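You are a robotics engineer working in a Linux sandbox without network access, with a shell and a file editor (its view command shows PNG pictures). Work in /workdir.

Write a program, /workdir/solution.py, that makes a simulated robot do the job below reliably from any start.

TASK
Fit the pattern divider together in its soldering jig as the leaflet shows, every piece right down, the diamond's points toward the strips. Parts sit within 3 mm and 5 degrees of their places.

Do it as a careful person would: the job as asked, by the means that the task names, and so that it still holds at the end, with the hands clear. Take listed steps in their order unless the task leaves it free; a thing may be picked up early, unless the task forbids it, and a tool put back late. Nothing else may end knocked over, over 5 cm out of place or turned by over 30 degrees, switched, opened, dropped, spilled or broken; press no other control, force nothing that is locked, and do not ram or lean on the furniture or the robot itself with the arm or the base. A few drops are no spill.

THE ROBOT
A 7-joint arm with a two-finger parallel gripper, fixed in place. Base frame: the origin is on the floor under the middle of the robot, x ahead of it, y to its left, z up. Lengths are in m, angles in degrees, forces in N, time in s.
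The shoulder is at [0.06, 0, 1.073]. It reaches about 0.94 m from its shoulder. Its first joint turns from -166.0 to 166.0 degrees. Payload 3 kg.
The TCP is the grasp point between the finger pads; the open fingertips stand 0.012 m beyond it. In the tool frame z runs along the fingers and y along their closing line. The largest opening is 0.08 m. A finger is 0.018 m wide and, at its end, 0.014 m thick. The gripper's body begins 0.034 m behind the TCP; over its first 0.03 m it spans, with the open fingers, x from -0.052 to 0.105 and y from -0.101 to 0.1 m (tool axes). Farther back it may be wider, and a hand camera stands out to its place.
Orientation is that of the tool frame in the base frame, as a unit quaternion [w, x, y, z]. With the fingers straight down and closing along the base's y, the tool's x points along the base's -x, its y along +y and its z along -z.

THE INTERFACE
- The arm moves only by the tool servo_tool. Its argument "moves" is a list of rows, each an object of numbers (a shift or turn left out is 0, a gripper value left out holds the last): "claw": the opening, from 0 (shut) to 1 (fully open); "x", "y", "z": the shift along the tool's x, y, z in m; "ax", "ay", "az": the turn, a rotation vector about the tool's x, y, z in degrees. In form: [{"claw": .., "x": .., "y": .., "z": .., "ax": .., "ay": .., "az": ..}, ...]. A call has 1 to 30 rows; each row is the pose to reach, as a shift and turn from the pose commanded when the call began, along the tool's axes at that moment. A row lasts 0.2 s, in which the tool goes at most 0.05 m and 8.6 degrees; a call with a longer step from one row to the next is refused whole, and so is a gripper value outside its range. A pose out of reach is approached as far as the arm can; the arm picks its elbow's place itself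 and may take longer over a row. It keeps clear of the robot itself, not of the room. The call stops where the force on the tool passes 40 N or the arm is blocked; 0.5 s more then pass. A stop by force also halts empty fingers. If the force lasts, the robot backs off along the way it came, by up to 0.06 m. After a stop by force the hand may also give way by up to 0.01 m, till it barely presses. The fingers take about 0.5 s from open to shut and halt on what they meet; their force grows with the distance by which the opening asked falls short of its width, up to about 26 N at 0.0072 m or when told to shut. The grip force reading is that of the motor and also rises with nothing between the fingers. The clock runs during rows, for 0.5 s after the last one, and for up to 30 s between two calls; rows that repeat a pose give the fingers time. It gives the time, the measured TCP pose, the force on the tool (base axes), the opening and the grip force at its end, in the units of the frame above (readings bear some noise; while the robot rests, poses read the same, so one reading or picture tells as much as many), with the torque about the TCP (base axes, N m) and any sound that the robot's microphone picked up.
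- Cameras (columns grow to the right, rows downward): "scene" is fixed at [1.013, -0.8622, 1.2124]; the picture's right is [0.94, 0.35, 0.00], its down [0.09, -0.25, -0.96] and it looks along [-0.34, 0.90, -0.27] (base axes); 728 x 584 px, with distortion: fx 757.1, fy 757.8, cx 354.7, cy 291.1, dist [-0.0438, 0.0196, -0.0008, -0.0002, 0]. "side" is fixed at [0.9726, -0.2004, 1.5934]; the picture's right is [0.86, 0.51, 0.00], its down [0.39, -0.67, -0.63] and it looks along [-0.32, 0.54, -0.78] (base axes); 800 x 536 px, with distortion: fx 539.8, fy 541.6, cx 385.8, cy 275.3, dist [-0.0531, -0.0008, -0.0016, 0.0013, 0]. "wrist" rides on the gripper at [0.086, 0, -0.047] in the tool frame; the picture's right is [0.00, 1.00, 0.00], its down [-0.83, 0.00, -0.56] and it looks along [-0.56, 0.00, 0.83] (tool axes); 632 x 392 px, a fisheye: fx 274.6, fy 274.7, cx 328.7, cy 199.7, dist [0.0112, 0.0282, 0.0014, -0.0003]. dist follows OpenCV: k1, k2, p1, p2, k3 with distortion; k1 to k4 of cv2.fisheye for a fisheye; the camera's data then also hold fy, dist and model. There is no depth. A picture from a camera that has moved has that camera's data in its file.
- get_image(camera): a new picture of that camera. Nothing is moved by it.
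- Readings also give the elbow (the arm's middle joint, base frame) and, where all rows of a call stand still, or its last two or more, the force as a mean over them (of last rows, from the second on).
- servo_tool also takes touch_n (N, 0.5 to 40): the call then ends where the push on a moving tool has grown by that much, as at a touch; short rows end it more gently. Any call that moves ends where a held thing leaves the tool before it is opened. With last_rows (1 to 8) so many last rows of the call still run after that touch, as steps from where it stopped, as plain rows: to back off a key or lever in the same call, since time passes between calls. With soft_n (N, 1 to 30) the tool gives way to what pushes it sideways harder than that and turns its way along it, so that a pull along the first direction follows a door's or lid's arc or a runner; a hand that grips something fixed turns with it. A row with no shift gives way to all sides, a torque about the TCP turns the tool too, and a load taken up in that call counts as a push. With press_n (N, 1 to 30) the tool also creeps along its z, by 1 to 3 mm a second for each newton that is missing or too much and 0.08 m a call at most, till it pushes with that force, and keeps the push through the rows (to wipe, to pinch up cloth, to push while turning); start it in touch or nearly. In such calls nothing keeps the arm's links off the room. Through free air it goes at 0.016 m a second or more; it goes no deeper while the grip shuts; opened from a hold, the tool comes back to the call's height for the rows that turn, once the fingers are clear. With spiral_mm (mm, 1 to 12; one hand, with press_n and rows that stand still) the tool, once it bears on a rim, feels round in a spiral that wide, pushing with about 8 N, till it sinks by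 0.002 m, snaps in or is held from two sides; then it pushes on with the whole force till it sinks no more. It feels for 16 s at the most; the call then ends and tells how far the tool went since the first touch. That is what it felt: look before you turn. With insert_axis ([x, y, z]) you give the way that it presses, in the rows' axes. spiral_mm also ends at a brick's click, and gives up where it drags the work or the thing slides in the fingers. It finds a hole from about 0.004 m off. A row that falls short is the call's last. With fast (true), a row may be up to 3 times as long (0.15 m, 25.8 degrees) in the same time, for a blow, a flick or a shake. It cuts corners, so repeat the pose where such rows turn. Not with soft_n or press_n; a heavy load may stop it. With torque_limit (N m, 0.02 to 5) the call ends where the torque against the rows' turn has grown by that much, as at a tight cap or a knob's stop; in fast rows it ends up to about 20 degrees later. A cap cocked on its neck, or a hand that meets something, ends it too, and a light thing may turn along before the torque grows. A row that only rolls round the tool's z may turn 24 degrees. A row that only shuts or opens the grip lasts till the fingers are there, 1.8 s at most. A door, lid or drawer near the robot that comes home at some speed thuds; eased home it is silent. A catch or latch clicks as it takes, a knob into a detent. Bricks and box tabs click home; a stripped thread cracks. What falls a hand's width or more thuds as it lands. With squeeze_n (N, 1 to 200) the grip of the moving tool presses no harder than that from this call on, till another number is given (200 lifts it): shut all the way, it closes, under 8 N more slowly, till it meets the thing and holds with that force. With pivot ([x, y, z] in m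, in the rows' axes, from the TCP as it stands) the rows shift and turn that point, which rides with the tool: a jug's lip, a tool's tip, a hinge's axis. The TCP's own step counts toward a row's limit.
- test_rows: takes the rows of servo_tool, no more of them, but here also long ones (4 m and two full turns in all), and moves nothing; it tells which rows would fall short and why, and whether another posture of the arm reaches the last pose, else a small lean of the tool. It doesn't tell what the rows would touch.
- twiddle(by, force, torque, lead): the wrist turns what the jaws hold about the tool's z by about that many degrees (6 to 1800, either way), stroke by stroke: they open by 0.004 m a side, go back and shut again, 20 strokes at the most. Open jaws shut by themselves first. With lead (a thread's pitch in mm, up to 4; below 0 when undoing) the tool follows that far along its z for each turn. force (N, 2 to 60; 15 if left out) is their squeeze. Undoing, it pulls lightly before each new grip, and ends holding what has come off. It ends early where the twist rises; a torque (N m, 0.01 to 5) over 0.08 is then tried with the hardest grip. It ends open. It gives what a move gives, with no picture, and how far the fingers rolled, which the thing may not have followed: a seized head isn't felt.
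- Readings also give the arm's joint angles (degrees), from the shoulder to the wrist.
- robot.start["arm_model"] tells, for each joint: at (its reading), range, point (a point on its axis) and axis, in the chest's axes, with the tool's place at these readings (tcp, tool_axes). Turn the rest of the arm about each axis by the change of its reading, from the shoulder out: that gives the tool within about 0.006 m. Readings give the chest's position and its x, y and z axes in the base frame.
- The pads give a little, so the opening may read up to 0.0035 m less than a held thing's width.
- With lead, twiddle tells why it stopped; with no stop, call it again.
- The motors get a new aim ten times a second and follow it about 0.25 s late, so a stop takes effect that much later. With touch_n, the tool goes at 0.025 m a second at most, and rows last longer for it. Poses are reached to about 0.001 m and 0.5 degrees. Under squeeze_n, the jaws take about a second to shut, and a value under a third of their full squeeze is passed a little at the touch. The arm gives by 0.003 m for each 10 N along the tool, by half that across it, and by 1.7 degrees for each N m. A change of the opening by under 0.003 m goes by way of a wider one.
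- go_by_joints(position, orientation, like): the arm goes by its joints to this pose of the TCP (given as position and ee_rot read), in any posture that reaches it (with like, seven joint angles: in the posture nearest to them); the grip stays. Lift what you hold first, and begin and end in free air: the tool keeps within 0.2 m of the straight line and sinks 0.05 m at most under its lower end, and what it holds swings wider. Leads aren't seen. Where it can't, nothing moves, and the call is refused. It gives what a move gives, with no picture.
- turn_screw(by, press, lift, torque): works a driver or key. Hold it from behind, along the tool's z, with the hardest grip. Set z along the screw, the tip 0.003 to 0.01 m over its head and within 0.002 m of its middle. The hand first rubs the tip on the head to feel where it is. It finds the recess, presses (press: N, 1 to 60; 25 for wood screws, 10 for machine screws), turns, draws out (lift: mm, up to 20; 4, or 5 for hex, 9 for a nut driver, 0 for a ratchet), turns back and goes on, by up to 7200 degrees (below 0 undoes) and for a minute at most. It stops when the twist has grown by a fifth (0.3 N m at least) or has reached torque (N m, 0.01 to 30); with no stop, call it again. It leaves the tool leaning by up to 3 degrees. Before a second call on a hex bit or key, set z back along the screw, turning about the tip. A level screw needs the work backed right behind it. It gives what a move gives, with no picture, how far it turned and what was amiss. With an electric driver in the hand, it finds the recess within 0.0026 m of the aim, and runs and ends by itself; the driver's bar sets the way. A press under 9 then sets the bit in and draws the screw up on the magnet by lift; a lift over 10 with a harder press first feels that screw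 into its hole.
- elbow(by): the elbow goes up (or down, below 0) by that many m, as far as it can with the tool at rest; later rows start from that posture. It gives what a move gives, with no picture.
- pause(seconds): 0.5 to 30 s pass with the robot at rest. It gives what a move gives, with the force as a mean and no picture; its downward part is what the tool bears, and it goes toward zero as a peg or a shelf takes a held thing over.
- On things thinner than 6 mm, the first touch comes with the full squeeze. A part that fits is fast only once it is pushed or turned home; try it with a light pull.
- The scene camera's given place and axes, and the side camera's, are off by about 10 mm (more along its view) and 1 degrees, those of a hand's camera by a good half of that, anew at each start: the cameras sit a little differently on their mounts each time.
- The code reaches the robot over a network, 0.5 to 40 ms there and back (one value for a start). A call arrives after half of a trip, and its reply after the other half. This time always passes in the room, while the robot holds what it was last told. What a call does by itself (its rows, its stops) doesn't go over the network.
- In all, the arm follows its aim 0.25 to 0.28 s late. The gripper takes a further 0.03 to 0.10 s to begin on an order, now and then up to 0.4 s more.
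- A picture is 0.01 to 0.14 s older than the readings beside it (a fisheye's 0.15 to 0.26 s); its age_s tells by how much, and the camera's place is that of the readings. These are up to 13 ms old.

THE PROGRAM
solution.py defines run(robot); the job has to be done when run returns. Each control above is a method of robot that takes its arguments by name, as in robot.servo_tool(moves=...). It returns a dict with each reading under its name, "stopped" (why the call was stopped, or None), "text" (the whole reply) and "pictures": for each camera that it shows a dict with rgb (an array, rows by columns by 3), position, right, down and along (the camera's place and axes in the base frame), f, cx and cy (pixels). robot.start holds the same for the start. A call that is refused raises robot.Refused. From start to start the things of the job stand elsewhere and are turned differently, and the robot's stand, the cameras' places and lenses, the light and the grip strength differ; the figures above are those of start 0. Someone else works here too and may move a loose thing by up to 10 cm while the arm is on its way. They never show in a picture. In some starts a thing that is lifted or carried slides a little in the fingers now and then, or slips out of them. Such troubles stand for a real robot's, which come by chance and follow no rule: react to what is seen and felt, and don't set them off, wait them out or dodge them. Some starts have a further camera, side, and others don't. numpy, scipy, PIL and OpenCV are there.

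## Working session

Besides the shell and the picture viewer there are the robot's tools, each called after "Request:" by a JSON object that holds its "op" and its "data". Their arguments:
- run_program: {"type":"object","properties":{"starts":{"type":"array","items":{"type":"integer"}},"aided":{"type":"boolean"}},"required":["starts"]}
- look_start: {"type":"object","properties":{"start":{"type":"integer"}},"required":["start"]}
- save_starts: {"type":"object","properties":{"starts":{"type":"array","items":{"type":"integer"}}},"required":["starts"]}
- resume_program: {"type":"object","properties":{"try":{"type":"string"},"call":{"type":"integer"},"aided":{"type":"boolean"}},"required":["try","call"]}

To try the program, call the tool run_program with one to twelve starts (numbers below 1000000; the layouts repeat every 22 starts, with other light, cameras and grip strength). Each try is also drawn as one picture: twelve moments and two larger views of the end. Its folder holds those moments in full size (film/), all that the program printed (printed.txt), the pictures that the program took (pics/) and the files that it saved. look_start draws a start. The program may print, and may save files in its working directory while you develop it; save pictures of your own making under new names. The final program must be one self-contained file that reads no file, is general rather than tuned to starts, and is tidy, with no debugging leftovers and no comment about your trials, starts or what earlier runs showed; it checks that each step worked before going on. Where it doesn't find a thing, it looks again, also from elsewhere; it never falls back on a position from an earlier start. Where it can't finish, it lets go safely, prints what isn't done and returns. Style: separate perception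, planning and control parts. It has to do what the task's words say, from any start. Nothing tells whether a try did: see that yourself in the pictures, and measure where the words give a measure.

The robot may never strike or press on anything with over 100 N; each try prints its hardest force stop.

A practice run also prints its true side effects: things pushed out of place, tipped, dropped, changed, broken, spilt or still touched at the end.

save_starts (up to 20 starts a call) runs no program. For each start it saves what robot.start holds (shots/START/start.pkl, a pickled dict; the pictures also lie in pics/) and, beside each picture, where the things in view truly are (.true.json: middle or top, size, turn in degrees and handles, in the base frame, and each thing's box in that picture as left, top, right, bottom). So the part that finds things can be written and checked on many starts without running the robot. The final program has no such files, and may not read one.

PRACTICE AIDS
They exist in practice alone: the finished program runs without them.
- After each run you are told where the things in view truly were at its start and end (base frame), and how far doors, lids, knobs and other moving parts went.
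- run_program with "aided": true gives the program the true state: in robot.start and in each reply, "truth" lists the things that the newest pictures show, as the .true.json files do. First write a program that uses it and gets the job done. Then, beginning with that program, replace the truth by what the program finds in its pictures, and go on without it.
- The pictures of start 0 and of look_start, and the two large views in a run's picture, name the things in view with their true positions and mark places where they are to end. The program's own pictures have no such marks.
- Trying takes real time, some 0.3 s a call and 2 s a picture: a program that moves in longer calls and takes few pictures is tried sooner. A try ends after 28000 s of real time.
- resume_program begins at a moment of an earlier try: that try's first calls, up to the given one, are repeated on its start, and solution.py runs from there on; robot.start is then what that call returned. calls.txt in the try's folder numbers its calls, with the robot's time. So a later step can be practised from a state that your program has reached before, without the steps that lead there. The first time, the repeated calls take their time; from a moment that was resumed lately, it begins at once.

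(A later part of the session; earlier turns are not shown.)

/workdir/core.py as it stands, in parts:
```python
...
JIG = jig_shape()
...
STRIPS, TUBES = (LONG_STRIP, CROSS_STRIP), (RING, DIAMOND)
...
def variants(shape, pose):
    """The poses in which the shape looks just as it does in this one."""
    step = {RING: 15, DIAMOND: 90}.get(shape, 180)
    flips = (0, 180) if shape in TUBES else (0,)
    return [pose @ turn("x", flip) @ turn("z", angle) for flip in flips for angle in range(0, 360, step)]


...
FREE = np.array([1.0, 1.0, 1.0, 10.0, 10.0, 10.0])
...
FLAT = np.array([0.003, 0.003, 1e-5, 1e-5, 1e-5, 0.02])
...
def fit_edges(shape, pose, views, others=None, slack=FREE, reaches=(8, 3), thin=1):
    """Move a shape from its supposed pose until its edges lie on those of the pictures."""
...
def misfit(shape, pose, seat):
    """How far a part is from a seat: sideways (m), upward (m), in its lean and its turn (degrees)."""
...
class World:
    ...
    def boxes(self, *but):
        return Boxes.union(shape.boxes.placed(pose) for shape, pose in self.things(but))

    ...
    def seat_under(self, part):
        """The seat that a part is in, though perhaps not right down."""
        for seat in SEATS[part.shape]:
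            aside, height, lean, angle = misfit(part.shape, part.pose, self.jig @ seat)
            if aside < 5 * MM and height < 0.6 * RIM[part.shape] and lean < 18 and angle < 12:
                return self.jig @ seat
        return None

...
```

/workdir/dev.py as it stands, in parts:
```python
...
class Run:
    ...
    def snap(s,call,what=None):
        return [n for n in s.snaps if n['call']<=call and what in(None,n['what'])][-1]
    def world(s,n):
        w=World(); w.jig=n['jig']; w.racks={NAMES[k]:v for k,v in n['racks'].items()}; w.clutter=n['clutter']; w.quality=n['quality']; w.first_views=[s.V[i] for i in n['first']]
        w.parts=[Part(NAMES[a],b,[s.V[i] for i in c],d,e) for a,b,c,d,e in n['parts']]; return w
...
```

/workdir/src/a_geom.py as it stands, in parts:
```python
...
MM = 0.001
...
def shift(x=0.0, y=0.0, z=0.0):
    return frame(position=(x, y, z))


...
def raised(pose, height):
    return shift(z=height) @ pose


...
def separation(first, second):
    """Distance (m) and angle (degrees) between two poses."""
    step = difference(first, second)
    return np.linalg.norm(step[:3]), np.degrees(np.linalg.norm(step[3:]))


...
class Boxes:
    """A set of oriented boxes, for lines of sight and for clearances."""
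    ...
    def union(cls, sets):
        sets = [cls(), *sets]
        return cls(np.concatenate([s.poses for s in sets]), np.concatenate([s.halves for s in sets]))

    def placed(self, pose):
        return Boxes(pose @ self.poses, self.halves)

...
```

View /workdir/v/a.png

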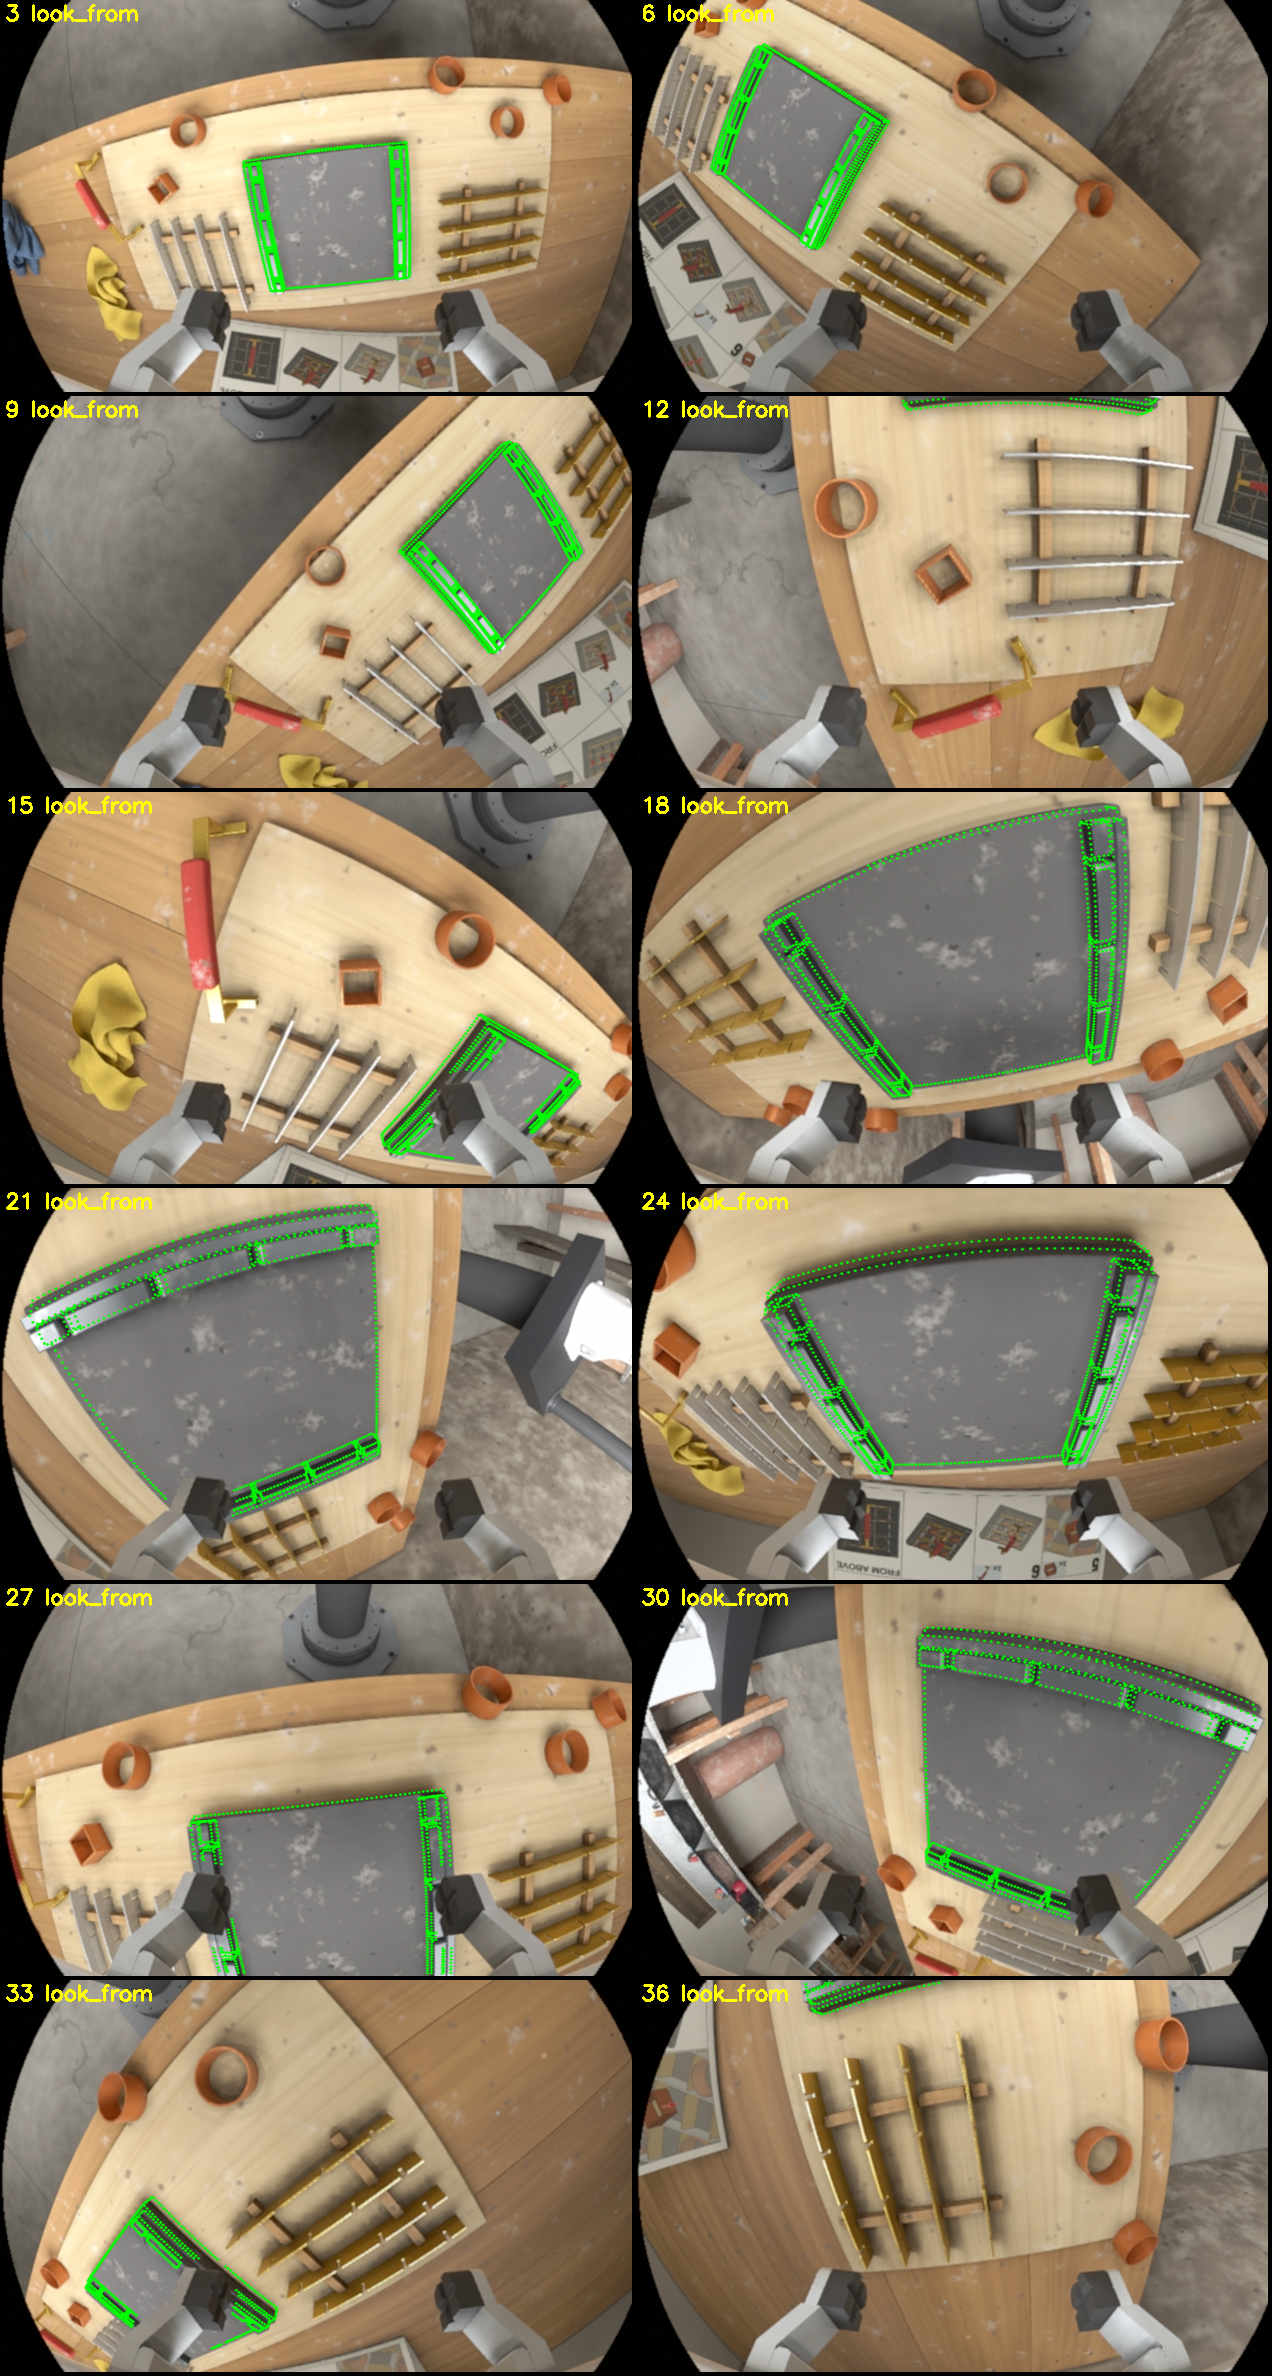

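```bash
cd /workdir && sed -n '3,400p' runs/013_start6/log.txt | grep -v -E "take w|next_plan seat|confirm True (long|cross) strip \[[0-9. ]*\] [0-9. ]* $" | cut -c1-150 | head -90
```

```text
36 survey q 0.63 jig [600.9 448.5 748.5] 38.9 bias [ 0.9 -0.7  0. ] mount [ 3.6 -0.6  1.3  0.3 -0.3 -0. ] clutter 42 823.5 31s
47 in_hand [ 0.1  0.1 -0.2  0.1 -0.1  0.1]
51 feel insert 4 T [0.5 0.2 3.1] [-0.1 -0.9 -0.1] [-4.  4.  2.]
65 in_hand [ 0.1 -0.1 -0.6  0.  -0.   0.1]
69 feel insert 4 T [0.2 0.2 3. ] [-0.4  0.   0.3] [ 1. -6. -3.]
82 in_hand [ 1.   0.2  0.3 -0.   0.7  0.2]
86 feel insert 4 T [ 0.7  0.6 11.1] [-0.3  0.2 -1.6] [ 1. -5.  0.]
87 feel insert 10 T [ 0.3 -0.5  7.6] [ 0.1  0.1 -0.2] [-3.  8.  0.]
89 feel feel_underside 4 T [0.1 0.  8.4] [0.4 1.  1.9] [-4.  7.  0.]
94 feel insert 4 T [-0.  -0.9  2.9] [-0.4  0.9  1.6] [-8. 12. -2.]
108 in_hand [-0.3  0.5  0.  -0.  -0.5  0.1]
112 feel insert 4 T [-0.4 -0.1  3.4] [-0.5 -0.3 -0.4] [-5.  4. -2.]
124 update [600.9 448.5 748.5] missing [] 0.3s
135 in_hand [-0.1  0.1 -0.9 -0.   0.5  0.1]
138 feel insert 4 T [-0.8 -0.2  3. ] [-0.8  0.   0.9] [-5. -6.  4.]
151 in_hand [-0.4  0.2 -1.  -0.1  0.   0.1]
155 feel insert 4 T [-0.9 -0.8  3.7] [0.1 0.9 1.2] [ 2.  1. -4.]
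169 in_hand [ 0.1  0.4 -0.3 -0.   0.6  0.2]
173 feel insert 4 T [ 0.2  0.6 14.5] [-1.3  0.2  0.3] [ 0. -3. -2.]
188 in_hand [ 0.3  0.6 -0.9 -0.1 -0.   0.2]
192 feel insert 4 T [-0.1 -1.5  3.2] [0.2 0.5 1.4] [-9. -3. -2.]
204 confirm True cross strip [542.3 401.1 783.1] 1.27 1.19 0.97 1659 [0.4 2.  0.8 0.2]
204 update [600.9 448.5 748.5] missing [] 0.3s
206 feel press_home 12 T [0.5 0.6 6.8] [0.5 0.4 0.7] [3. 2. 0.]
209 feel press_home 12 T [-0.1  1.3  6.9] [0.4 0.5 0.5] [-2. -4. -2.]
220 update [600.9 448.5 748.5] missing [] 0.5s
223 confirm False ring [353.9 572.3 762. ] 0.05 0.05 0.00 569 
223 MISHAP in approach the ring is no longer where it was [353.9 572.3 762. ]
232 adopt ring [405.9 493.6 761.1] tilt 0 1.01 1.02 0.48
232 update [353.9 572.3 762. ] missing [] 0.6s
235 confirm True ring [405.8 493.8 761.6] 1.10 1.09 0.79 566 
243 in_hand [-0.   0.1 -0.1 -0.1  0.2  0. ]
247 feel insert 4 T [-0.1 -0.9 13.3] [0.2 0.7 0.2] [-2. -1. -3.]
251 feel insert 4 T [-0.4  0.  11.4] [ 0.5  0.1 -0.8] [-1.  2. -2.]
255 feel insert 4 T [ 0.3 -1.2  8.6] [-0.7  0.3 -0.6] [ 0. -2.  0.]
260 confirm True ring [246.7 629.2 761.6] 1.13 1.11 0.78 560 
268 in_hand [0.2 0.5 0.3 0.  0.3 0. ]
272 feel insert 4 - [-0.2 -0.9  0.4] [-0.6  0.3 -1.3] [-1.  1. -1.]
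277 confirm True ring [578.  194.  758.5] 1.18 1.19 0.86 568 
280 confirm True ring [578.2 194.1 758.4] 1.22 1.21 0.86 560 
288 in_hand [ 0.   0.1 -0.4  0.1  0.   0. ]
292 feel insert 4 - [-0.2 -0.5 -0.7] [-1.1 -0.9 -0.7] [ 0. -2. -2.]
297 confirm True ring [336.6 431.9 758. ] 1.15 1.16 0.91 553 
305 in_hand [-0.4  0.2 -0.  -0.   0.1  0. ]
308 feel insert 4 - [ 0.3 -0.8 -0.4] [-0.1 -0.4  0.5] [0. 3. 2.]
319 confirm True cross strip [659.1 495.2 782.9] 1.17 1.04 0.90 1212 [0.5 2.5 1.2 0.6]
319 confirm False ring [608.4 518.9 781.5] 0.47 0.49 0.85 882 [0. 0. 0. 0.]
319 adopt ring [607.8 516.2 793.6] tilt 39 1.09 1.08 0.84
319 update [600.9 448.5 748.5] missing [] 1.3s
337 confirm True cross strip [620.1 463.8 783.8] 1.23 1.18 0.95 1440 [0.5 2.5 2.3 0.1]
337 update [600.9 448.5 748.5] missing [] 0.9s
343 feel press_home 12 T [ 0.7  1.2 27.1] [-0.7 -1.8  1.9] [ 2.  0. -1.]
344 MISHAP in press_home the cross strip does not go right down [620.1 463.8 783.8]
354 update [620.1 463.8 783.8] missing [] 0.9s
363 update [600.9 448.5 748.5] missing [] 0.9s
366 confirm True ring [608.4 518.1 792.8] 1.12 1.12 0.90 439 
374 in_hand [-0.7  0.1  1.5  0.2  0.1 -0.1]
377 feel insert 4 - [ 0.9 -0.   1.1] [-1.  -0.3 -0.2] [ 0.  3. -2.]
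388 update [600.9 448.5 748.5] missing [] 1.0s
391 confirm True diamond [694.2 249.1 761.9] 1.32 1.26 0.76 483 
399 in_hand [ 0.8  0.3 -0.2 -0.   1.   0. ]
403 feel insert 4 T [-0.2  0.2 15.2] [ 0.4 -0.4  0.8] [ 0.  0. -1.]
408 feel insert 4 - [0.3 0.2 0.2] [ 0.1 -0.7 -0.5] [0. 1. 1.]
419 update [600.9 448.5 748.5] missing [] 1.0s
422 confirm True handle [818.1 228.9 779.2] 1.13 0.97 0.63 888 
430 in_hand [-0.5  0.4 -0.5  0.1  1.   0.1]
434 feel insert 4 T [0.2 0.3 2.7] [0.5 0.2 1.1] [1. 3. 6.]
446 confirm True cross strip [619.3 463.  790. ] 1.18 1.19 0.72 829 [ 1.6 10.5  1.7  0.5]
446 update [600.9 448.5 748.5] missing [] 1.1s
449 feel press_home 12 T [ 2.   0.6 30.7] [1.4 1.2 2.3] [-1.  8. -1.]
454 feel press_home 12 T [ 2.2  1.7 29. ] [0.8 0.9 1.3] [-5. -1. -1.]
455 MISHAP in press_home the cross strip does not go right down [619.3 463.  790. ]
466 confirm True cross strip [619.1 462.6 791.6] 1.18 0.62 0.91 1107 [ 2.  12.   2.6  0.4]
466 update [619.3 463.  790. ] missing [] 1.1s
469 feel press_home 12 T [ 0.8  2.1 30.6] [-0.1  1.4  2.5] [-2.  2. -3.]
474 feel press_home 12 T [ 3.3  2.3 27.9] [1.2 0.8 0.4] [-5.  1.  1.]
475 MISHAP in press_home the cross strip does not go right down [619.1 462.6 791.6]
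486 confirm True cross strip [620.2 463.  785. ] 1.10 0.48 0.85 1159 [1.2 6.  2.5 0.5]
486 update [619.1 462.6 791.6] missing [] 1.2s
489 feel press_home 12 T [ 2.6  1.  29.9] [0.9 1.4 1.3] [-4.  6.  1.]
494 feel press_home 12 T [ 1.8  2.2 28.7] [0.9 0.8 0.7] [-2.  1.  4.]
495 MISHAP in press_home the cross strip does not go right down [620.2 463.  785. ]
506 confirm True cross strip [580.5 431.4 783.4] 1.25 1.24 0.96 1567 [1.7 2.1 1.7 0.1]
506 update [620.2 463.  785. ] missing [] 1.4s
509 feel press_home 12 T [ 2.3  2.  40.9] [-0.3 -1.1  1.8] [-1.  2. -2.]
513 feel press_home 12 T [-1.6 -0.1 32.1] [-0.5 -0.3  0.7] [ 0. -3. -4.]
514 MISHAP in press_home the cross strip does not go right down [580.5 431.4 783.4]
525 confirm True cross strip [619.7 463.3 786. ] 1.22 0.96 0.52 401 [1.1 5.4 1.3 0.1]
525 update [580.5 431.4 783.4] missing [] 1.2s
528 feel press_home 12 T [ 2.3  2.8 29.1] [0.6 0.  1. ] [ 0.  5. -1.]
```

```bash
cd /workdir && sed -n '3,400p' runs/013_start8/log.txt | grep -v -E "take w" | cut -c1-150 | head -110
```

```text
36 survey q 0.74 jig [579.5 352.8 748.8] 37.4 bias [1.  0.2 0. ] mount [ 4.5  1.6  0.  -0.2  0.3 -0.3] clutter 48 828.1 34s
36 next_plan seat long strip [422.7 522.8 761.8] tilt 0 cost 0.6 hold [0. 0. 6.] lean 0 roll 0 j7 -80 0.5s
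39 confirm True long strip [422.6 522.7 761.8] 1.04 1.03 0.59 711 
44 MISHAP in seat the long strip is not in the fingers [422.4 521.7 798.9]
45 MISHAP in look_from the arm was stopped: stopped in row 1: the held thing left the tool; the commanded pose is now the measured one [422.7 521.7 79
55 adopt long strip [423.1 522.6 761.8] tilt 1 0.94 0.95 0.70
55 update [422.7 521.7 799. ] missing [] 0.5s
55 next_plan seat long strip [423.1 522.6 761.8] tilt 1 cost 0.6 hold [0. 0. 6.] lean 0 roll 0 j7 -80 0.5s
58 confirm True long strip [423.  522.8 761.8] 1.08 1.00 0.55 909 
66 in_hand [ 0.4  0.1 -0.3  0.1 -0.1  0. ]
70 feel insert 4 T [-0.5  0.2  3.3] [ 0.  -0.3  0.2] [ 1.  0. -3.]
72 next_plan seat long strip [452.3 552.2 761.8] tilt 1 cost 0.6 hold [0. 0. 6.] lean 0 roll 0 j7 -80 0.3s
76 confirm True long strip [452.1 552.2 761.9] 1.07 1.00 0.59 911 
84 in_hand [-0.2  0.1  0.4  0.1 -0.3 -0. ]
88 feel insert 4 T [-0.6 -0.   9. ] [ 1.4 -2.8 -2.1] [-4. -2. -4.]
91 next_plan seat long strip [482.  581.9 761.8] tilt 1 cost 0.6 hold [0. 0. 6.] lean 0 roll 0 j7 -81 0.2s
95 confirm True long strip [482.  582.  761.8] 1.07 1.00 0.59 906 
102 MISHAP in seat the long strip is not in the fingers [564.9 370.8 827.9]
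111 adopt long strip [569.3 397.9 777.2] tilt 89 1.16 1.12 0.54
111 update [564.9 370.8 827.9] missing [] 2.7s
111 next_plan seat long strip [511.8 611.6 761.8] tilt 0 cost 0.6 hold [0. 0. 6.] lean 0 roll 0 j7 -81 1.2s
114 confirm True long strip [511.9 611.7 761.8] 1.05 0.89 0.68 891 
122 in_hand [ 0.   0.3 -0.3  0.1 -0.1 -0.1]
125 feel insert 4 T [ 0.5 -0.2  3. ] [0.7 0.  0.4] [ 7. -9.  2.]
127 next_plan park ring [380.2 464.5 761.9] tilt 0 cost 0.1 hold [ 0.  0. 15.] lean 0 roll 0 j7 -36 10.8s
131 confirm True ring [380.2 464.6 762.2] 1.19 1.19 0.74 555 
139 feel set_down 3 T [ 0.5 -0.7  8.3] [-0.4 -0.6  0.9] [-1. -2.  0.]
150 adopt ring [498.9 597.6 762.1] tilt 0 1.10 1.10 0.48
150 update [498.6 598.8 761.8] missing [] 0.5s
150 next_plan erect long strip [569.3 397.9 777.2] tilt 89 cost 25.8 hold [-34.   9.   0.] lean 90 roll 0 j7 -14 6.5s
153 confirm False long strip [569.3 397.9 777.2] 1.18 1.06 0.18 835 
153 MISHAP in approach the long strip is no longer where it was [569.3 397.9 777.2]
162 adopt long strip [569.4 397.8 777.4] tilt 89 1.19 1.15 0.61
162 update [569.3 397.9 777.2] missing [] 2.5s
162 next_plan erect long strip [569.4 397.8 777.4] tilt 89 cost 25.8 hold [-34.   9.   0.] lean 90 roll 0 j7 -14 6.7s
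165 confirm False long strip [569.4 397.8 777.4] 1.17 1.06 0.19 837 
165 MISHAP in approach the long strip is no longer where it was [569.4 397.8 777.4]
174 adopt long strip [569.3 397.9 777.7] tilt 89 1.18 1.12 0.61
174 update [569.4 397.8 777.4] missing [] 3.2s
174 next_plan erect long strip [569.3 397.9 777.7] tilt 89 cost 25.8 hold [-34.   9.   0.] lean 90 roll 0 j7 -14 8.5s
177 confirm False long strip [569.3 397.9 777.7] 1.19 1.09 0.19 834 
177 MISHAP in approach the long strip is no longer where it was [569.3 397.9 777.7]
186 adopt long strip [569.3 398.  777.1] tilt 89 1.19 1.14 0.61
186 update [569.3 397.9 777.7] missing [] 2.9s
186 next_plan erect long strip [569.3 398.  777.1] tilt 89 cost 31.4 hold [ 34.  -11.4   0. ] lean 90 roll 0 j7 -195 17.4s
190 confirm True long strip [569.3 397.8 777.1] 1.21 1.09 0.77 932 
199 feel set_down 3 T [-0.1 -0.8  8.6] [0.3 0.4 0.7] [4. 1. 1.]
202 feel erect 3 T [-0.   0.1  3.6] [-0.2  0.2  0.8] [ 1. -2.  4.]
212 in_hand [ 0.   0.3 -0.2  0.1 -0.1  0. ]
216 feel insert 4 T [ 0.4 -0.3  3.2] [-0.2 -0.4  1.1] [-16.  18.  -5.]
227 update [579.5 352.8 748.8] missing [] 0.3s
227 next_plan seat cross strip [781.7 249.4 761.8] tilt 0 cost 1.5 hold [ 0.  0. 13.] lean 0 roll 0 j7 -26 1.5s
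230 confirm True cross strip [781.8 249.4 761.8] 1.10 0.98 0.98 732 
238 in_hand [-1.2 -0.2  1.4  0.3  0.   0.1]
242 feel insert 4 T [0.6 0.1 3.1] [-0.5  0.   0.9] [12. 13. -1.]
244 next_plan seat cross strip [752.  279.  761.7] tilt 0 cost 1.5 hold [ 0.  0. 13.] lean 0 roll 0 j7 -23 1.1s
247 confirm True cross strip [752.2 278.9 761.7] 1.18 1.14 0.99 734 
255 in_hand [-0.7  0.1  0.5 -0.2  0.5  0.2]
259 feel insert 4 T [ 1.1  0.2 14. ] [ 0.7  0.4 -0.7] [-1.  5.  0.]
262 next_plan seat cross strip [811.5 219.5 761.8] tilt 1 cost 3.7 hold [-10.    0.   14.1] lean 8 roll 0 j7 -30 1.0s
265 confirm True cross strip [812.1 219.4 761.8] 1.16 1.08 0.99 705 
273 in_hand [-0.9  0.1 -0.3  0.   0.3  0.1]
275 feel insert 4 T [ 0.2 -0.6  3. ] [0.9 0.2 0.3] [5. 6. 4.]
277 next_plan seat cross strip [841.2 189.8 761.8] tilt 1 cost 5.1 hold [ 0.   0.  14.1] lean 8 roll 4 j7 -31 0.4s
280 confirm True cross strip [841.3 190.1 761.7] 1.05 0.84 0.98 737 
288 in_hand [-1.   0.1 -0.8 -0.1  0.4  0.1]
291 feel insert 4 T [0.1 0.6 2.5] [ 0.7 -0.5  0.4] [-3.  3.  0.]
303 update [579.5 352.8 748.8] missing [] 0.4s
303 next_plan seat ring [651.6 102.1 761.4] tilt 0 cost 0.1 hold [ 0.  0. 15.] lean 0 roll 0 j7 -27 0.3s
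306 confirm True ring [651.6 102.6 762.3] 1.14 1.12 0.68 560 
314 in_hand [-0.8  0.1 -0.4 -0.  -0.2  0. ]
318 feel insert 4 - [ 0.4 -0.3 -0.1] [-0.5  0.1 -1.2] [1. 0. 1.]
320 next_plan seat ring [249.5 499.1 762.3] tilt 1 cost 0.2 hold [ 0.  0. 15.] lean 0 roll 0 j7 -28 0.3s
323 confirm True ring [249.9 499.6 762.7] 1.19 1.18 0.78 552 
330 MISHAP in seat the ring is not in the fingers [454.4 452.  831.2]
339 adopt ring [333.5 478.6 761.8] tilt 0 0.96 0.97 0.42
339 update [454.4 452.  831.2] missing [] 0.5s
339 next_plan seat ring [333.5 478.6 761.8] tilt 0 cost 0.2 hold [ 0.  0. 15.] lean 0 roll 0 j7 -25 0.2s
342 confirm True ring [333.5 478.7 762. ] 1.23 1.20 0.74 562 
342 next_plan seat ring [333.5 478.7 762. ] tilt 0 cost 0.1 hold [ 0.  0. 15.] lean 0 roll 0 j7 -28 0.3s
345 confirm True ring [333.5 478.7 762. ] 1.24 1.21 0.71 559 
353 in_hand [-0.1  0.1 -0.5 -0.  -0.1  0. ]
353 move_jig [575.7 349.9 748.8] 37.22946753941785
357 feel insert 4 T [ 0.9 -0.1 13.7] [-0.1  0.  -0.3] [3. 0. 0.]
361 feel insert 4 T [ 0.3  0.1 13.2] [-0.2  0.8 -0.6] [ 0. -1.  2.]
366 feel insert 4 T [-0.2 -1.  11.8] [-1.1 -0.6 -1. ] [-3. -3.  1.]
371 feel insert 4 T [ 0.2 -0.  10.4] [-1.  -0.1  0.2] [-2. -1. -3.]
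375 feel insert 4 T [ 0.4 -0.  10.3] [-0.5  0.   0.4] [3. 2. 0.]
380 feel insert 4 T [ 0.7 -0.   9.8] [ 0.7 -0.1 -0.4] [-7.  1.  1.]
385 feel insert 4 T [1.1 0.8 9. ] [-0.1  0.   0.8] [ 0.  1. -3.]
387 next_plan seat ring [498.9 597.6 762.1] tilt 0 cost 0.1 hold [ 0.  0. 15.] lean 0 roll 0 j7 -27 0.1s
390 confirm True ring [499.  597.7 762.9] 1.25 1.23 0.69 558 
398 in_hand [-0.9  0.1  0.7 -0.1 -0.1  0. ]
398 MISHAP in aim the jig is no longer where it was [575.7 349.9 748.8]
401 feel set_down 3 T [-0.9 -0.4  9.1] [ 0.9 -0.2 -0.5] [ 2. -1. -2.]
412 move_jig [580.  353.  748.8] 37.34710273694429
412 confirm False ring [589.4 423.1 781.8] 0.38 0.39 0.78 886 [0. 0. 0. 0.]
412 adopt ring [497.7 599.3 761.1] tilt 2 1.15 1.17 0.75
412 adopt ring [587.5 419.6 794. ] tilt 40 1.07 1.08 0.81
412 update [575.7 349.9 748.8] missing [] 1.3s
412 next_plan seat ring [587.5 419.6 794. ] tilt 40 cost 3.4 hold [ 0.   0.  17.6] lean 24 roll 0 j7 2 0.2s
415 confirm True ring [587.5 419.8 793.9] 1.08 1.07 0.90 464 
420 MISHAP in seat the ring is not in the fingers [596.6 427.3 859.3]
429 confirm True long strip [534.6 413.2 784.8] 0.75 0.60 0.38 1846 [0.5 4.2 1.6 0.1]
429 confirm True long strip [566.2 373.2 785.8] 0.75 0.61 0.38 1844 [1.5 6.1 3.3 0. ]
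429 confirm False cross strip [639.1 398.2 782.4] 0.48 0.48 0.62 1372 [0.6 0.9 1.1 0.1]
429 confirm True cross strip [561.8 338.2 783.7] 1.23 1.03 0.98 1499 [1.7 4.3 3.6 1.7]
429 adopt cross strip [639.7 405.8 794.2] tilt 160 0.96 0.80 0.97
429 update [596.6 427.3 859.3] missing ['ring'] 4.2s
438 confirm True cross strip [522.1 308.7 783. ] 1.22 1.09 0.97 1533 [2.1 2.  3.4 1.5]
```

```bash
cd /workdir
cat > t19.py <<'E'
from dev import *
import sys
SEATED=np.array([0.001,0.0007,0.0001,0.05,0.001,0.005]); TUBE=np.array([0.001,0.001,0.0001,0.001,0.001,0.1])
res={}
for st in (2,4,6,7,9):
    R=Run(f'013_start{st}')
    for n in R.snaps:
        if n['what']!='update' or n['call']<60 or n['call']>450 or np.linalg.norm((n['middle']-n['jig'][:3,3])[:2])>.01: continue
        w=R.world(n); V=[R.V[i] for i in n['views']]
        seated=[(p,w.seat_under(p)) for p in w.parts if w.seat_under(p) is not None]
        for p,seat in seated:
            p.pose=min((v for v in variants(p.shape,seat)),key=lambda v:separation(v,p.pose)[1])
        for p,seat in seated:
            o=w.boxes(p); sl=SEATED if p.shape not in TUBES else TUBE
            fs=[fit_edges(p.shape,raised(p.pose,-h*MM),V,o if h==0 else o.placed(shift(z=-h*MM)),sl,(4,3)) for h in(0,2,3,5,-2,-3,-5)]
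            free=fit_edges(p.shape,p.pose,V,o,FREE,(7,3))
            res.setdefault(p.shape.name,[]).append([f.score/w.quality for f in fs]+[free.score/w.quality]+[f.detail/w.quality for f in fs]+[free.detail/w.quality,misfit(p.shape,free.pose,seat)[1]*1000])
for k,r in res.items():
    r=np.array(r); print(k,len(r))
    for nm,a in(('score',r[:,:8]),('detail',r[:,8:16])):
        d=a[:,:1]-a[:,1:]
        print(' ',nm,'down',np.percentile(a[:,0],[0,10,50]).round(2),'gain over wrong by 2,3,5,-2,-3,-5,free: min',d.min(0).round(2),'med',np.median(d,0).round(2))
    print('  free h',np.percentile(r[:,-1],[0,50,90,100]))
E
python t19.py
```

```text
long strip 116
  score down [1.01 1.06 1.12] gain over wrong by 2,3,5,-2,-3,-5,free: min [ 0.02  0.02  0.04 -0.03  0.04  0.08 -0.07] med [ 0.1   0.16  0.25  0.07  0.15  0.27 -0.  ]
  detail down [0.75 0.83 0.93] gain over wrong by 2,3,5,-2,-3,-5,free: min [-0.08 -0.02  0.04 -0.06 -0.06  0.01 -0.09] med [0.09 0.14 0.18 0.06 0.11 0.17 0.  ]
  free h [-0.672  0.462  1.297  2.065]
cross strip 96
  score down [1.04 1.12 1.16] gain over wrong by 2,3,5,-2,-3,-5,free: min [-0.    0.04  0.04 -0.14 -0.17 -0.14 -0.17] med [ 0.18  0.22  0.24  0.16  0.19  0.25 -0.01]
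  detail down [0.81 0.89 1.  ] gain over wrong by 2,3,5,-2,-3,-5,free: min [-0.08 -0.08 -0.05 -0.23 -0.17 -0.15 -0.19] med [0.09 0.14 0.16 0.05 0.1  0.19 0.  ]
  free h [-0.524  0.42   1.616 12.418]
ring 70
  score down [0.47 1.13 1.16] gain over wrong by 2,3,5,-2,-3,-5,free: min [ 0.05  0.06  0.09 -0.   -0.01 -0.04 -0.04] med [ 0.23  0.32  0.43  0.15  0.27  0.41 -0.01]
  detail down [0.48 1.12 1.16] gain over wrong by 2,3,5,-2,-3,-5,free: min [ 0.06  0.09  0.13  0.01  0.01 -0.01 -0.05] med [ 0.21  0.3   0.41  0.14  0.26  0.39 -0.01]
  free h [-0.168  0.324  0.616  7.772]
diamond 10
  score down [1.02 1.04 1.1 ] gain over wrong by 2,3,5,-2,-3,-5,free: min [ 0.1   0.2   0.26  0.1   0.18  0.24 -0.02] med [ 0.19  0.31  0.39  0.17  0.25  0.3  -0.01]
  detail down [1.01 1.01 1.07] gain over wrong by 2,3,5,-2,-3,-5,free: min [ 0.15  0.16  0.25  0.07  0.22  0.24 -0.02] med [ 0.21  0.32  0.39  0.19  0.26  0.35 -0.01]
  free h [-0.427  0.188  0.481  0.666]
handle 5
  score down [0.97 0.97 1.01] gain over wrong by 2,3,5,-2,-3,-5,free: min [ 0.16  0.26  0.4   0.09  0.21  0.4  -0.01] med [ 0.28  0.37  0.44  0.19  0.32  0.41 -0.01]
  detail down [0.86 0.87 0.94] gain over wrong by 2,3,5,-2,-3,-5,free: min [ 0.14  0.24  0.29  0.06  0.16  0.23 -0.04] med [ 0.16  0.26  0.35  0.11  0.22  0.34 -0.02]
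  free h [0.22  0.322 0.433 0.489]
```

```bash
cd /workdir && cat > t20.py <<'E'
from dev import *
for st in (1,2,4,6,7,8,9):
    R=Run(f'013_start{st}'); J=R.snaps[1]['jig']; out=[]
    for i,v in R.V.items():
        if v.label!='aim' or i>450: continue
        n=R.snap(i,'plan'); w=R.world(n); w.jig=J
        o=Boxes.union([w.boxes(JIG)])
        a=fit_edges(JIG,J,[v],o,FLAT,(3,3)); b=fit_edges(JIG,J,[v],o,FLAT,(10,5,3))
        far=[fit_edges(JIG,J@shift(*d),[v],o,FLAT,(10,5,3)) for d in((.03,0,0),(0,.025,0),(.05,.05,0))]
        out.append(f'{n["shape"][:2]} {a.score/w.quality:.2f}/{separation(a.pose,J)[0]*1000:.1f} {b.score/w.quality:.2f}/{separation(b.pose,J)[0]*1000:.1f} {max(f.score for f in far)/w.quality:.2f}')
    print(st,' | '.join(out))
E
python t20.py; for s in 2 4 7 9; do echo "start $s"; grep -E "next_plan seat (ring|diamond|handle)|feel insert|press_home|move_jig" runs/013_start$s/log.txt | awk '/next_plan/{p=1} p' | cut -c1-75; done
```

```text
1 lo 0.98/0.4 0.98/0.4 0.52 | lo 0.98/0.7 0.98/0.7 0.85 | lo 0.93/0.2 0.93/0.2 0.60 | lo 0.94/0.5 0.94/0.5 0.63 | cr 1.02/0.6 1.02/0.6 0.86 | cr 1.07/0.4 1.07/0.4 0.95 | cr 1.04/0.6 1.04/0.6 0.81
2 lo 0.96/0.5 0.95/0.5 0.58 | lo 0.99/0.6 0.99/0.6 0.84 | lo 0.86/0.4 0.86/0.3 0.59 | lo 0.98/0.7 0.98/0.7 0.71 | cr 0.98/0.4 0.98/0.4 0.83 | cr 0.98/0.2 0.98/0.3 0.83 | cr 1.04/0.1 1.04/0.1 0.72 | cr 0.99/0.3 0.99/0.3 0.85 | ri 0.93/0.2 0.92/0.2 0.82 | ri 1.01/0.7 1.01/0.7 0.77 | ri 0.92/0.3 0.90/0.3 0.53 | ri 0.87/0.4 0.87/0.4 0.53 | di 1.06/0.4 1.06/0.4 0.66 | ha 1.06/0.3 1.06/0.3 0.76
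4 lo 0.87/0.3 0.87/0.2 0.69 | lo 0.87/0.3 0.87/0.2 0.65 | lo 0.84/0.4 0.85/0.4 0.64 | lo 0.87/0.4 0.87/0.4 0.59 | cr 0.98/0.3 0.99/0.3 0.81 | cr 0.95/0.3 0.95/0.2 0.77 | cr 1.03/0.2 1.03/0.2 0.85 | cr 0.96/0.4 0.96/0.3 0.71 | ri 0.97/0.7 0.98/0.7 0.79 | ri 1.04/0.3 1.04/0.3 0.88 | ri 0.93/0.4 0.93/0.4 0.52 | ri 0.94/0.3 0.94/0.3 0.49 | di 1.00/0.2 0.99/0.2 0.63 | ha 0.98/1.0 0.99/1.0 0.80
6 lo 1.15/0.3 1.14/0.3 0.75 | lo 1.04/0.3 1.04/0.3 0.92 | lo 1.19/0.3 1.19/0.3 0.76 | lo 1.06/0.6 1.05/0.6 0.82 | cr 1.07/0.2 1.07/0.2 0.80 | cr 0.98/0.3 0.98/0.3 0.85 | cr 1.02/0.1 1.03/0.1 0.78 | cr 1.02/0.6 1.02/0.6 0.85 | ri 0.84/0.5 0.84/0.5 0.49 | ri 0.69/0.4 0.75/2.5 0.54 | ri 0.99/0.3 1.00/0.3 0.70 | ri 1.02/0.1 1.02/0.1 0.74 | ri 0.97/0.1 0.98/0.1 0.58 | di 1.12/0.2 1.12/0.2 0.80 | ha 1.06/0.2 1.06/0.2 0.69
7 lo 0.87/0.3 0.88/0.3 0.67 | lo 0.87/0.1 0.88/0.0 0.63 | lo 0.87/0.2 0.87/0.2 0.60 | lo 0.87/0.4 0.87/0.4 0.54 | cr 1.01/0.4 1.01/0.4 0.81 | cr 0.93/0.3 0.94/0.3 0.77 | cr 1.01/0.3 1.01/0.3 0.70 | cr 1.01/0.0 1.01/0.0 0.66 | ri 0.92/0.2 0.92/0.2 0.76 | ri 1.03/0.4 1.03/0.4 0.73 | ri 0.95/0.3 0.95/0.3 0.56 | ri 0.94/0.3 0.94/0.3 0.59 | di 0.99/0.1 0.99/0.1 0.65 | ha 1.10/0.2 1.10/0.2 0.73
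8 lo 1.06/0.0 1.06/0.0 0.64 | lo 1.03/0.3 1.04/0.3 0.93 | lo 1.07/0.2 1.07/0.2 0.77 | lo 1.11/0.6 1.10/0.6 0.69 | cr 1.00/0.5 1.01/0.5 0.83 | cr 1.03/0.4 1.03/0.4 0.77 | cr 1.00/0.2 1.00/0.2 0.84 | cr 1.06/0.3 1.06/0.3 0.83 | ri 0.81/0.9 0.81/1.0 0.49 | ri 0.87/1.2 0.88/1.2 0.49 | ri 0.95/0.6 0.95/0.6 0.72
9 lo 1.08/0.5 1.09/0.5 0.65 | lo 1.08/0.2 1.08/0.2 0.85 | lo 0.98/0.6 0.98/0.6 0.53 | lo 1.02/0.6 1.02/0.6 0.76 | cr 0.97/0.2 0.96/0.2 0.84 | cr 0.86/0.1 0.86/0.1 0.76 | cr 1.02/0.4 1.01/0.4 0.91 | cr 1.02/0.4 1.02/0.4 0.74 | ri 0.90/0.5 0.92/0.5 0.75 | ri 0.96/0.1 0.95/0.1 0.82 | ri 1.01/0.3 1.01/0.3 0.61 | ri 0.84/0.7 0.84/0.7 0.57 | di 1.03/0.0 1.03/0.0 0.67 | ha 0.97/0.3 0.97/0.3 0.78
start 2
195 next_plan seat ring [399.3 382.1 761.7] tilt 0 cost 0.0 hold [ 0.  0. 1
198 next_plan seat ring [399.  382.4 761.9] tilt 0 cost 0.0 hold [ 0.  0. 1
212 feel insert 4 - [ 0.3 -0.2  0.3] [-0.1 -0.7 -0.4] [ 0. -1.  2.]
214 next_plan seat ring [535.9 209.2 762.1] tilt 0 cost 0.1 hold [ 0.  0. 1
229 feel insert 4 - [ 0.3  0.5 -0. ] [0.3 1.6 0.2] [5. 2. 1.]
231 next_plan seat ring [393.8 477.  762.1] tilt 0 cost 0.1 hold [ 0.  0. 1
246 feel insert 4 - [ 0.4 -0.7  1. ] [-0.6 -0.1 -1. ] [ 1. -2. -1.]
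248 next_plan seat ring [273.4 418.5 757.5] tilt 13 cost 0.7 hold [ 0.  0. 
267 next_plan seat ring [328.1 403.5 762.1] tilt 0 cost 0.1 hold [ 0.  0. 1
270 next_plan seat ring [328.  403.6 761.8] tilt 0 cost 0.1 hold [ 0.  0. 1
285 feel insert 4 - [ 0.1 -0.4 -0.2] [ 0.7  0.1 -1.9] [0. 0. 2.]
296 next_plan seat diamond [636.2  55.6 757.4] tilt 19 cost 3.4 hold [ 0.  
311 feel insert 4 - [0.  0.  0.6] [ 0.6  0.2 -1. ] [-1.  0.  0.]
322 next_plan seat handle [768.   26.3 775.5] tilt 4 cost 0.3 hold [ 0.  0.
334 next_plan seat handle [820.1 -38.4 771. ] tilt 1 cost 0.2 hold [ 0.  0.
347 feel insert 4 T [0.3 0.3 3. ] [ 0.4 -0.2 -0.3] [ 5. -4.  0.]
start 4
193 next_plan seat ring [577.6 186.3 761.9] tilt 0 cost 0.2 hold [ 0.  0. 1
207 feel insert 4 - [ 0.2 -0.6 -0.3] [ 0.9  0.1 -0.8] [-2.  4.  5.]
209 next_plan seat ring [248.1 505.6 762.4] tilt 1 cost 0.2 hold [ 0.  0. 1
212 next_plan seat ring [247.7 505.8 762.1] tilt 0 cost 0.1 hold [ 0.  0. 1
215 next_plan seat ring [247.7 505.7 762.1] tilt 0 cost 0.1 hold [ 0.  0. 1
230 feel insert 4 - [ 0.4  0.1 -0.2] [ 0.1 -0.6  0.1] [ 2. -1.  1.]
232 next_plan seat ring [399.6 291.2 757.4] tilt 12 cost 0.4 hold [ 0.  0. 
247 feel insert 4 - [-0.3  0.2 -0.4] [ 1.1  0.  -0.1] [-5. -4. -2.]
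249 next_plan seat ring [298.5 398.1 758. ] tilt 14 cost 0.7 hold [ 0.  0. 
252 next_plan seat ring [298.4 398.2 758. ] tilt 14 cost 0.7 hold [ 0.  0. 
266 feel insert 4 - [ 1.  -0.4 -0.7] [-1.   0.5 -0.5] [-4. -1. -1.]
277 next_plan seat diamond [680.  114.7 761.6] tilt 1 cost 0.2 hold [ 0.  0
292 feel insert 4 - [-0.3  0.9 -0.4] [-0.2 -0.4  0.6] [-2.  0.  4.]
303 next_plan seat handle [879.5 123.2 779.8] tilt 1 cost 3.7 hold [ 0.   0
318 feel insert 4 T [-0.1  0.3  3.2] [ 1.4 -0.3  0.5] [-5.  0. -1.]
start 7
230 next_plan seat ring [234.4 499.8 762.2] tilt 0 cost 0.1 hold [ 0.  0. 1
245 feel insert 4 - [ 0.2 -0.2  0.3] [ 0.4 -0.6 -0.4] [-3.  1.  4.]
247 next_plan seat ring [197.3 613.3 753. ] tilt 1 cost 0.2 hold [ 0.  0. 1
262 feel insert 4 T [-0.9  0.1 14. ] [ 0.2 -0.1 -0.6] [-1.  0.  0.]
267 feel insert 4 T [-0.9 -0.  12.2] [ 0.5  0.2 -0.7] [-3. -1. -1.]
272 feel insert 4 - [ 0.8 -0.2  0.1] [ 1.9  1.6 -0.5] [ 4. -2. -1.]
274 next_plan seat ring [542.6 153.1 758.3] tilt 14 cost 0.4 hold [ 0.  0. 
289 feel insert 4 - [-0.5 -0.1 -0.2] [ 0.  -0.2  0. ] [ 0. -1.  2.]
291 next_plan seat ring [288.4 399.5 757.7] tilt 12 cost 0.6 hold [ 0.  0. 
306 feel insert 4 - [-1.   0.7 -0.2] [-0.2 -0.7 -0.7] [ 2.  3. -3.]
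317 next_plan seat diamond [595.  105.1 758.7] tilt 14 cost 3.5 hold [ 0.  
330 feel insert 4 T [-0.  -0.1 13.8] [-0.5  0.5  0.8] [ 2. -4.  0.]
333 feel insert 4 T [ 0.4  0.7 13.2] [-1.   0.  -0.2] [-2.  1.  2.]
338 feel insert 4 T [-0.1 -0.1 14.2] [-0.7  0.4  0.1] [3. 1. 1.]
343 feel insert 4 T [ 0.1 -0.6 13.9] [ 0.8  0.2 -0.1] [3. 2. 0.]
348 feel insert 4 T [ 0.6 -0.7 13.9] [ 0.   0.3 -1.2] [1. 3. 0.]
352 feel insert 4 - [ 0.9 -0.1  0.2] [-1.  -0.8 -1.1] [-2. -1. -2.]
363 next_plan seat handle [737.5  56.8 775.4] tilt 3 cost 0.4 hold [ 0.  0.
377 feel insert 4 T [ 0.8 -0.2  3. ] [-0.4  0.5  0.7] [8. 2. 5.]
start 9
192 next_plan seat ring [339.7 387.  761.8] tilt 0 cost 0.1 hold [ 0.  0. 1
207 feel insert 4 - [-2.   0.3  0. ] [ 0.4 -0.5 -0.1] [-2.  0. -1.]
209 next_plan seat ring [588.4 137.9 761.6] tilt 0 cost 0.1 hold [ 0.  0. 1
224 feel insert 4 - [-0.4  0.  -0.5] [ 0.2 -1.5 -0.7] [1. 2. 1.]
226 next_plan seat ring [386.2 316.  758.1] tilt 16 cost 0.6 hold [ 0.  0. 
241 feel insert 4 - [ 0.9 -0.1  0. ] [0.2 0.3 0.3] [1. 3. 1.]
243 next_plan seat ring [238.4 498.5 759.4] tilt 19 cost 1.1 hold [ 0.  0. 
258 feel insert 4 - [-1.2 -0.1 -0.5] [ 0.1 -1.  -0.9] [0. 1. 3.]
269 next_plan seat diamond [726.8  43.2 761.7] tilt 1 cost 0.2 hold [ 0.  0
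284 feel insert 4 - [-1.1  1.2 -0.1] [ 0.1 -0.4 -1.9] [ 2. -1. -1.]
295 next_plan seat handle [854.7 120.3 780.2] tilt 1 cost 1.2 hold [ 0.   0
307 next_plan seat handle [791.7  79.4 780.4] tilt 0 cost 0.3 hold [ 0.  0.
322 feel insert 4 T [ 0.6  0.3 11.1] [ 0.5  0.4 -1.3] [0. 3. 0.]
325 feel insert 4 T [-0.4  1.4  3.4] [-0.2  0.1 -0.5] [ 3.  1. -1.]
```

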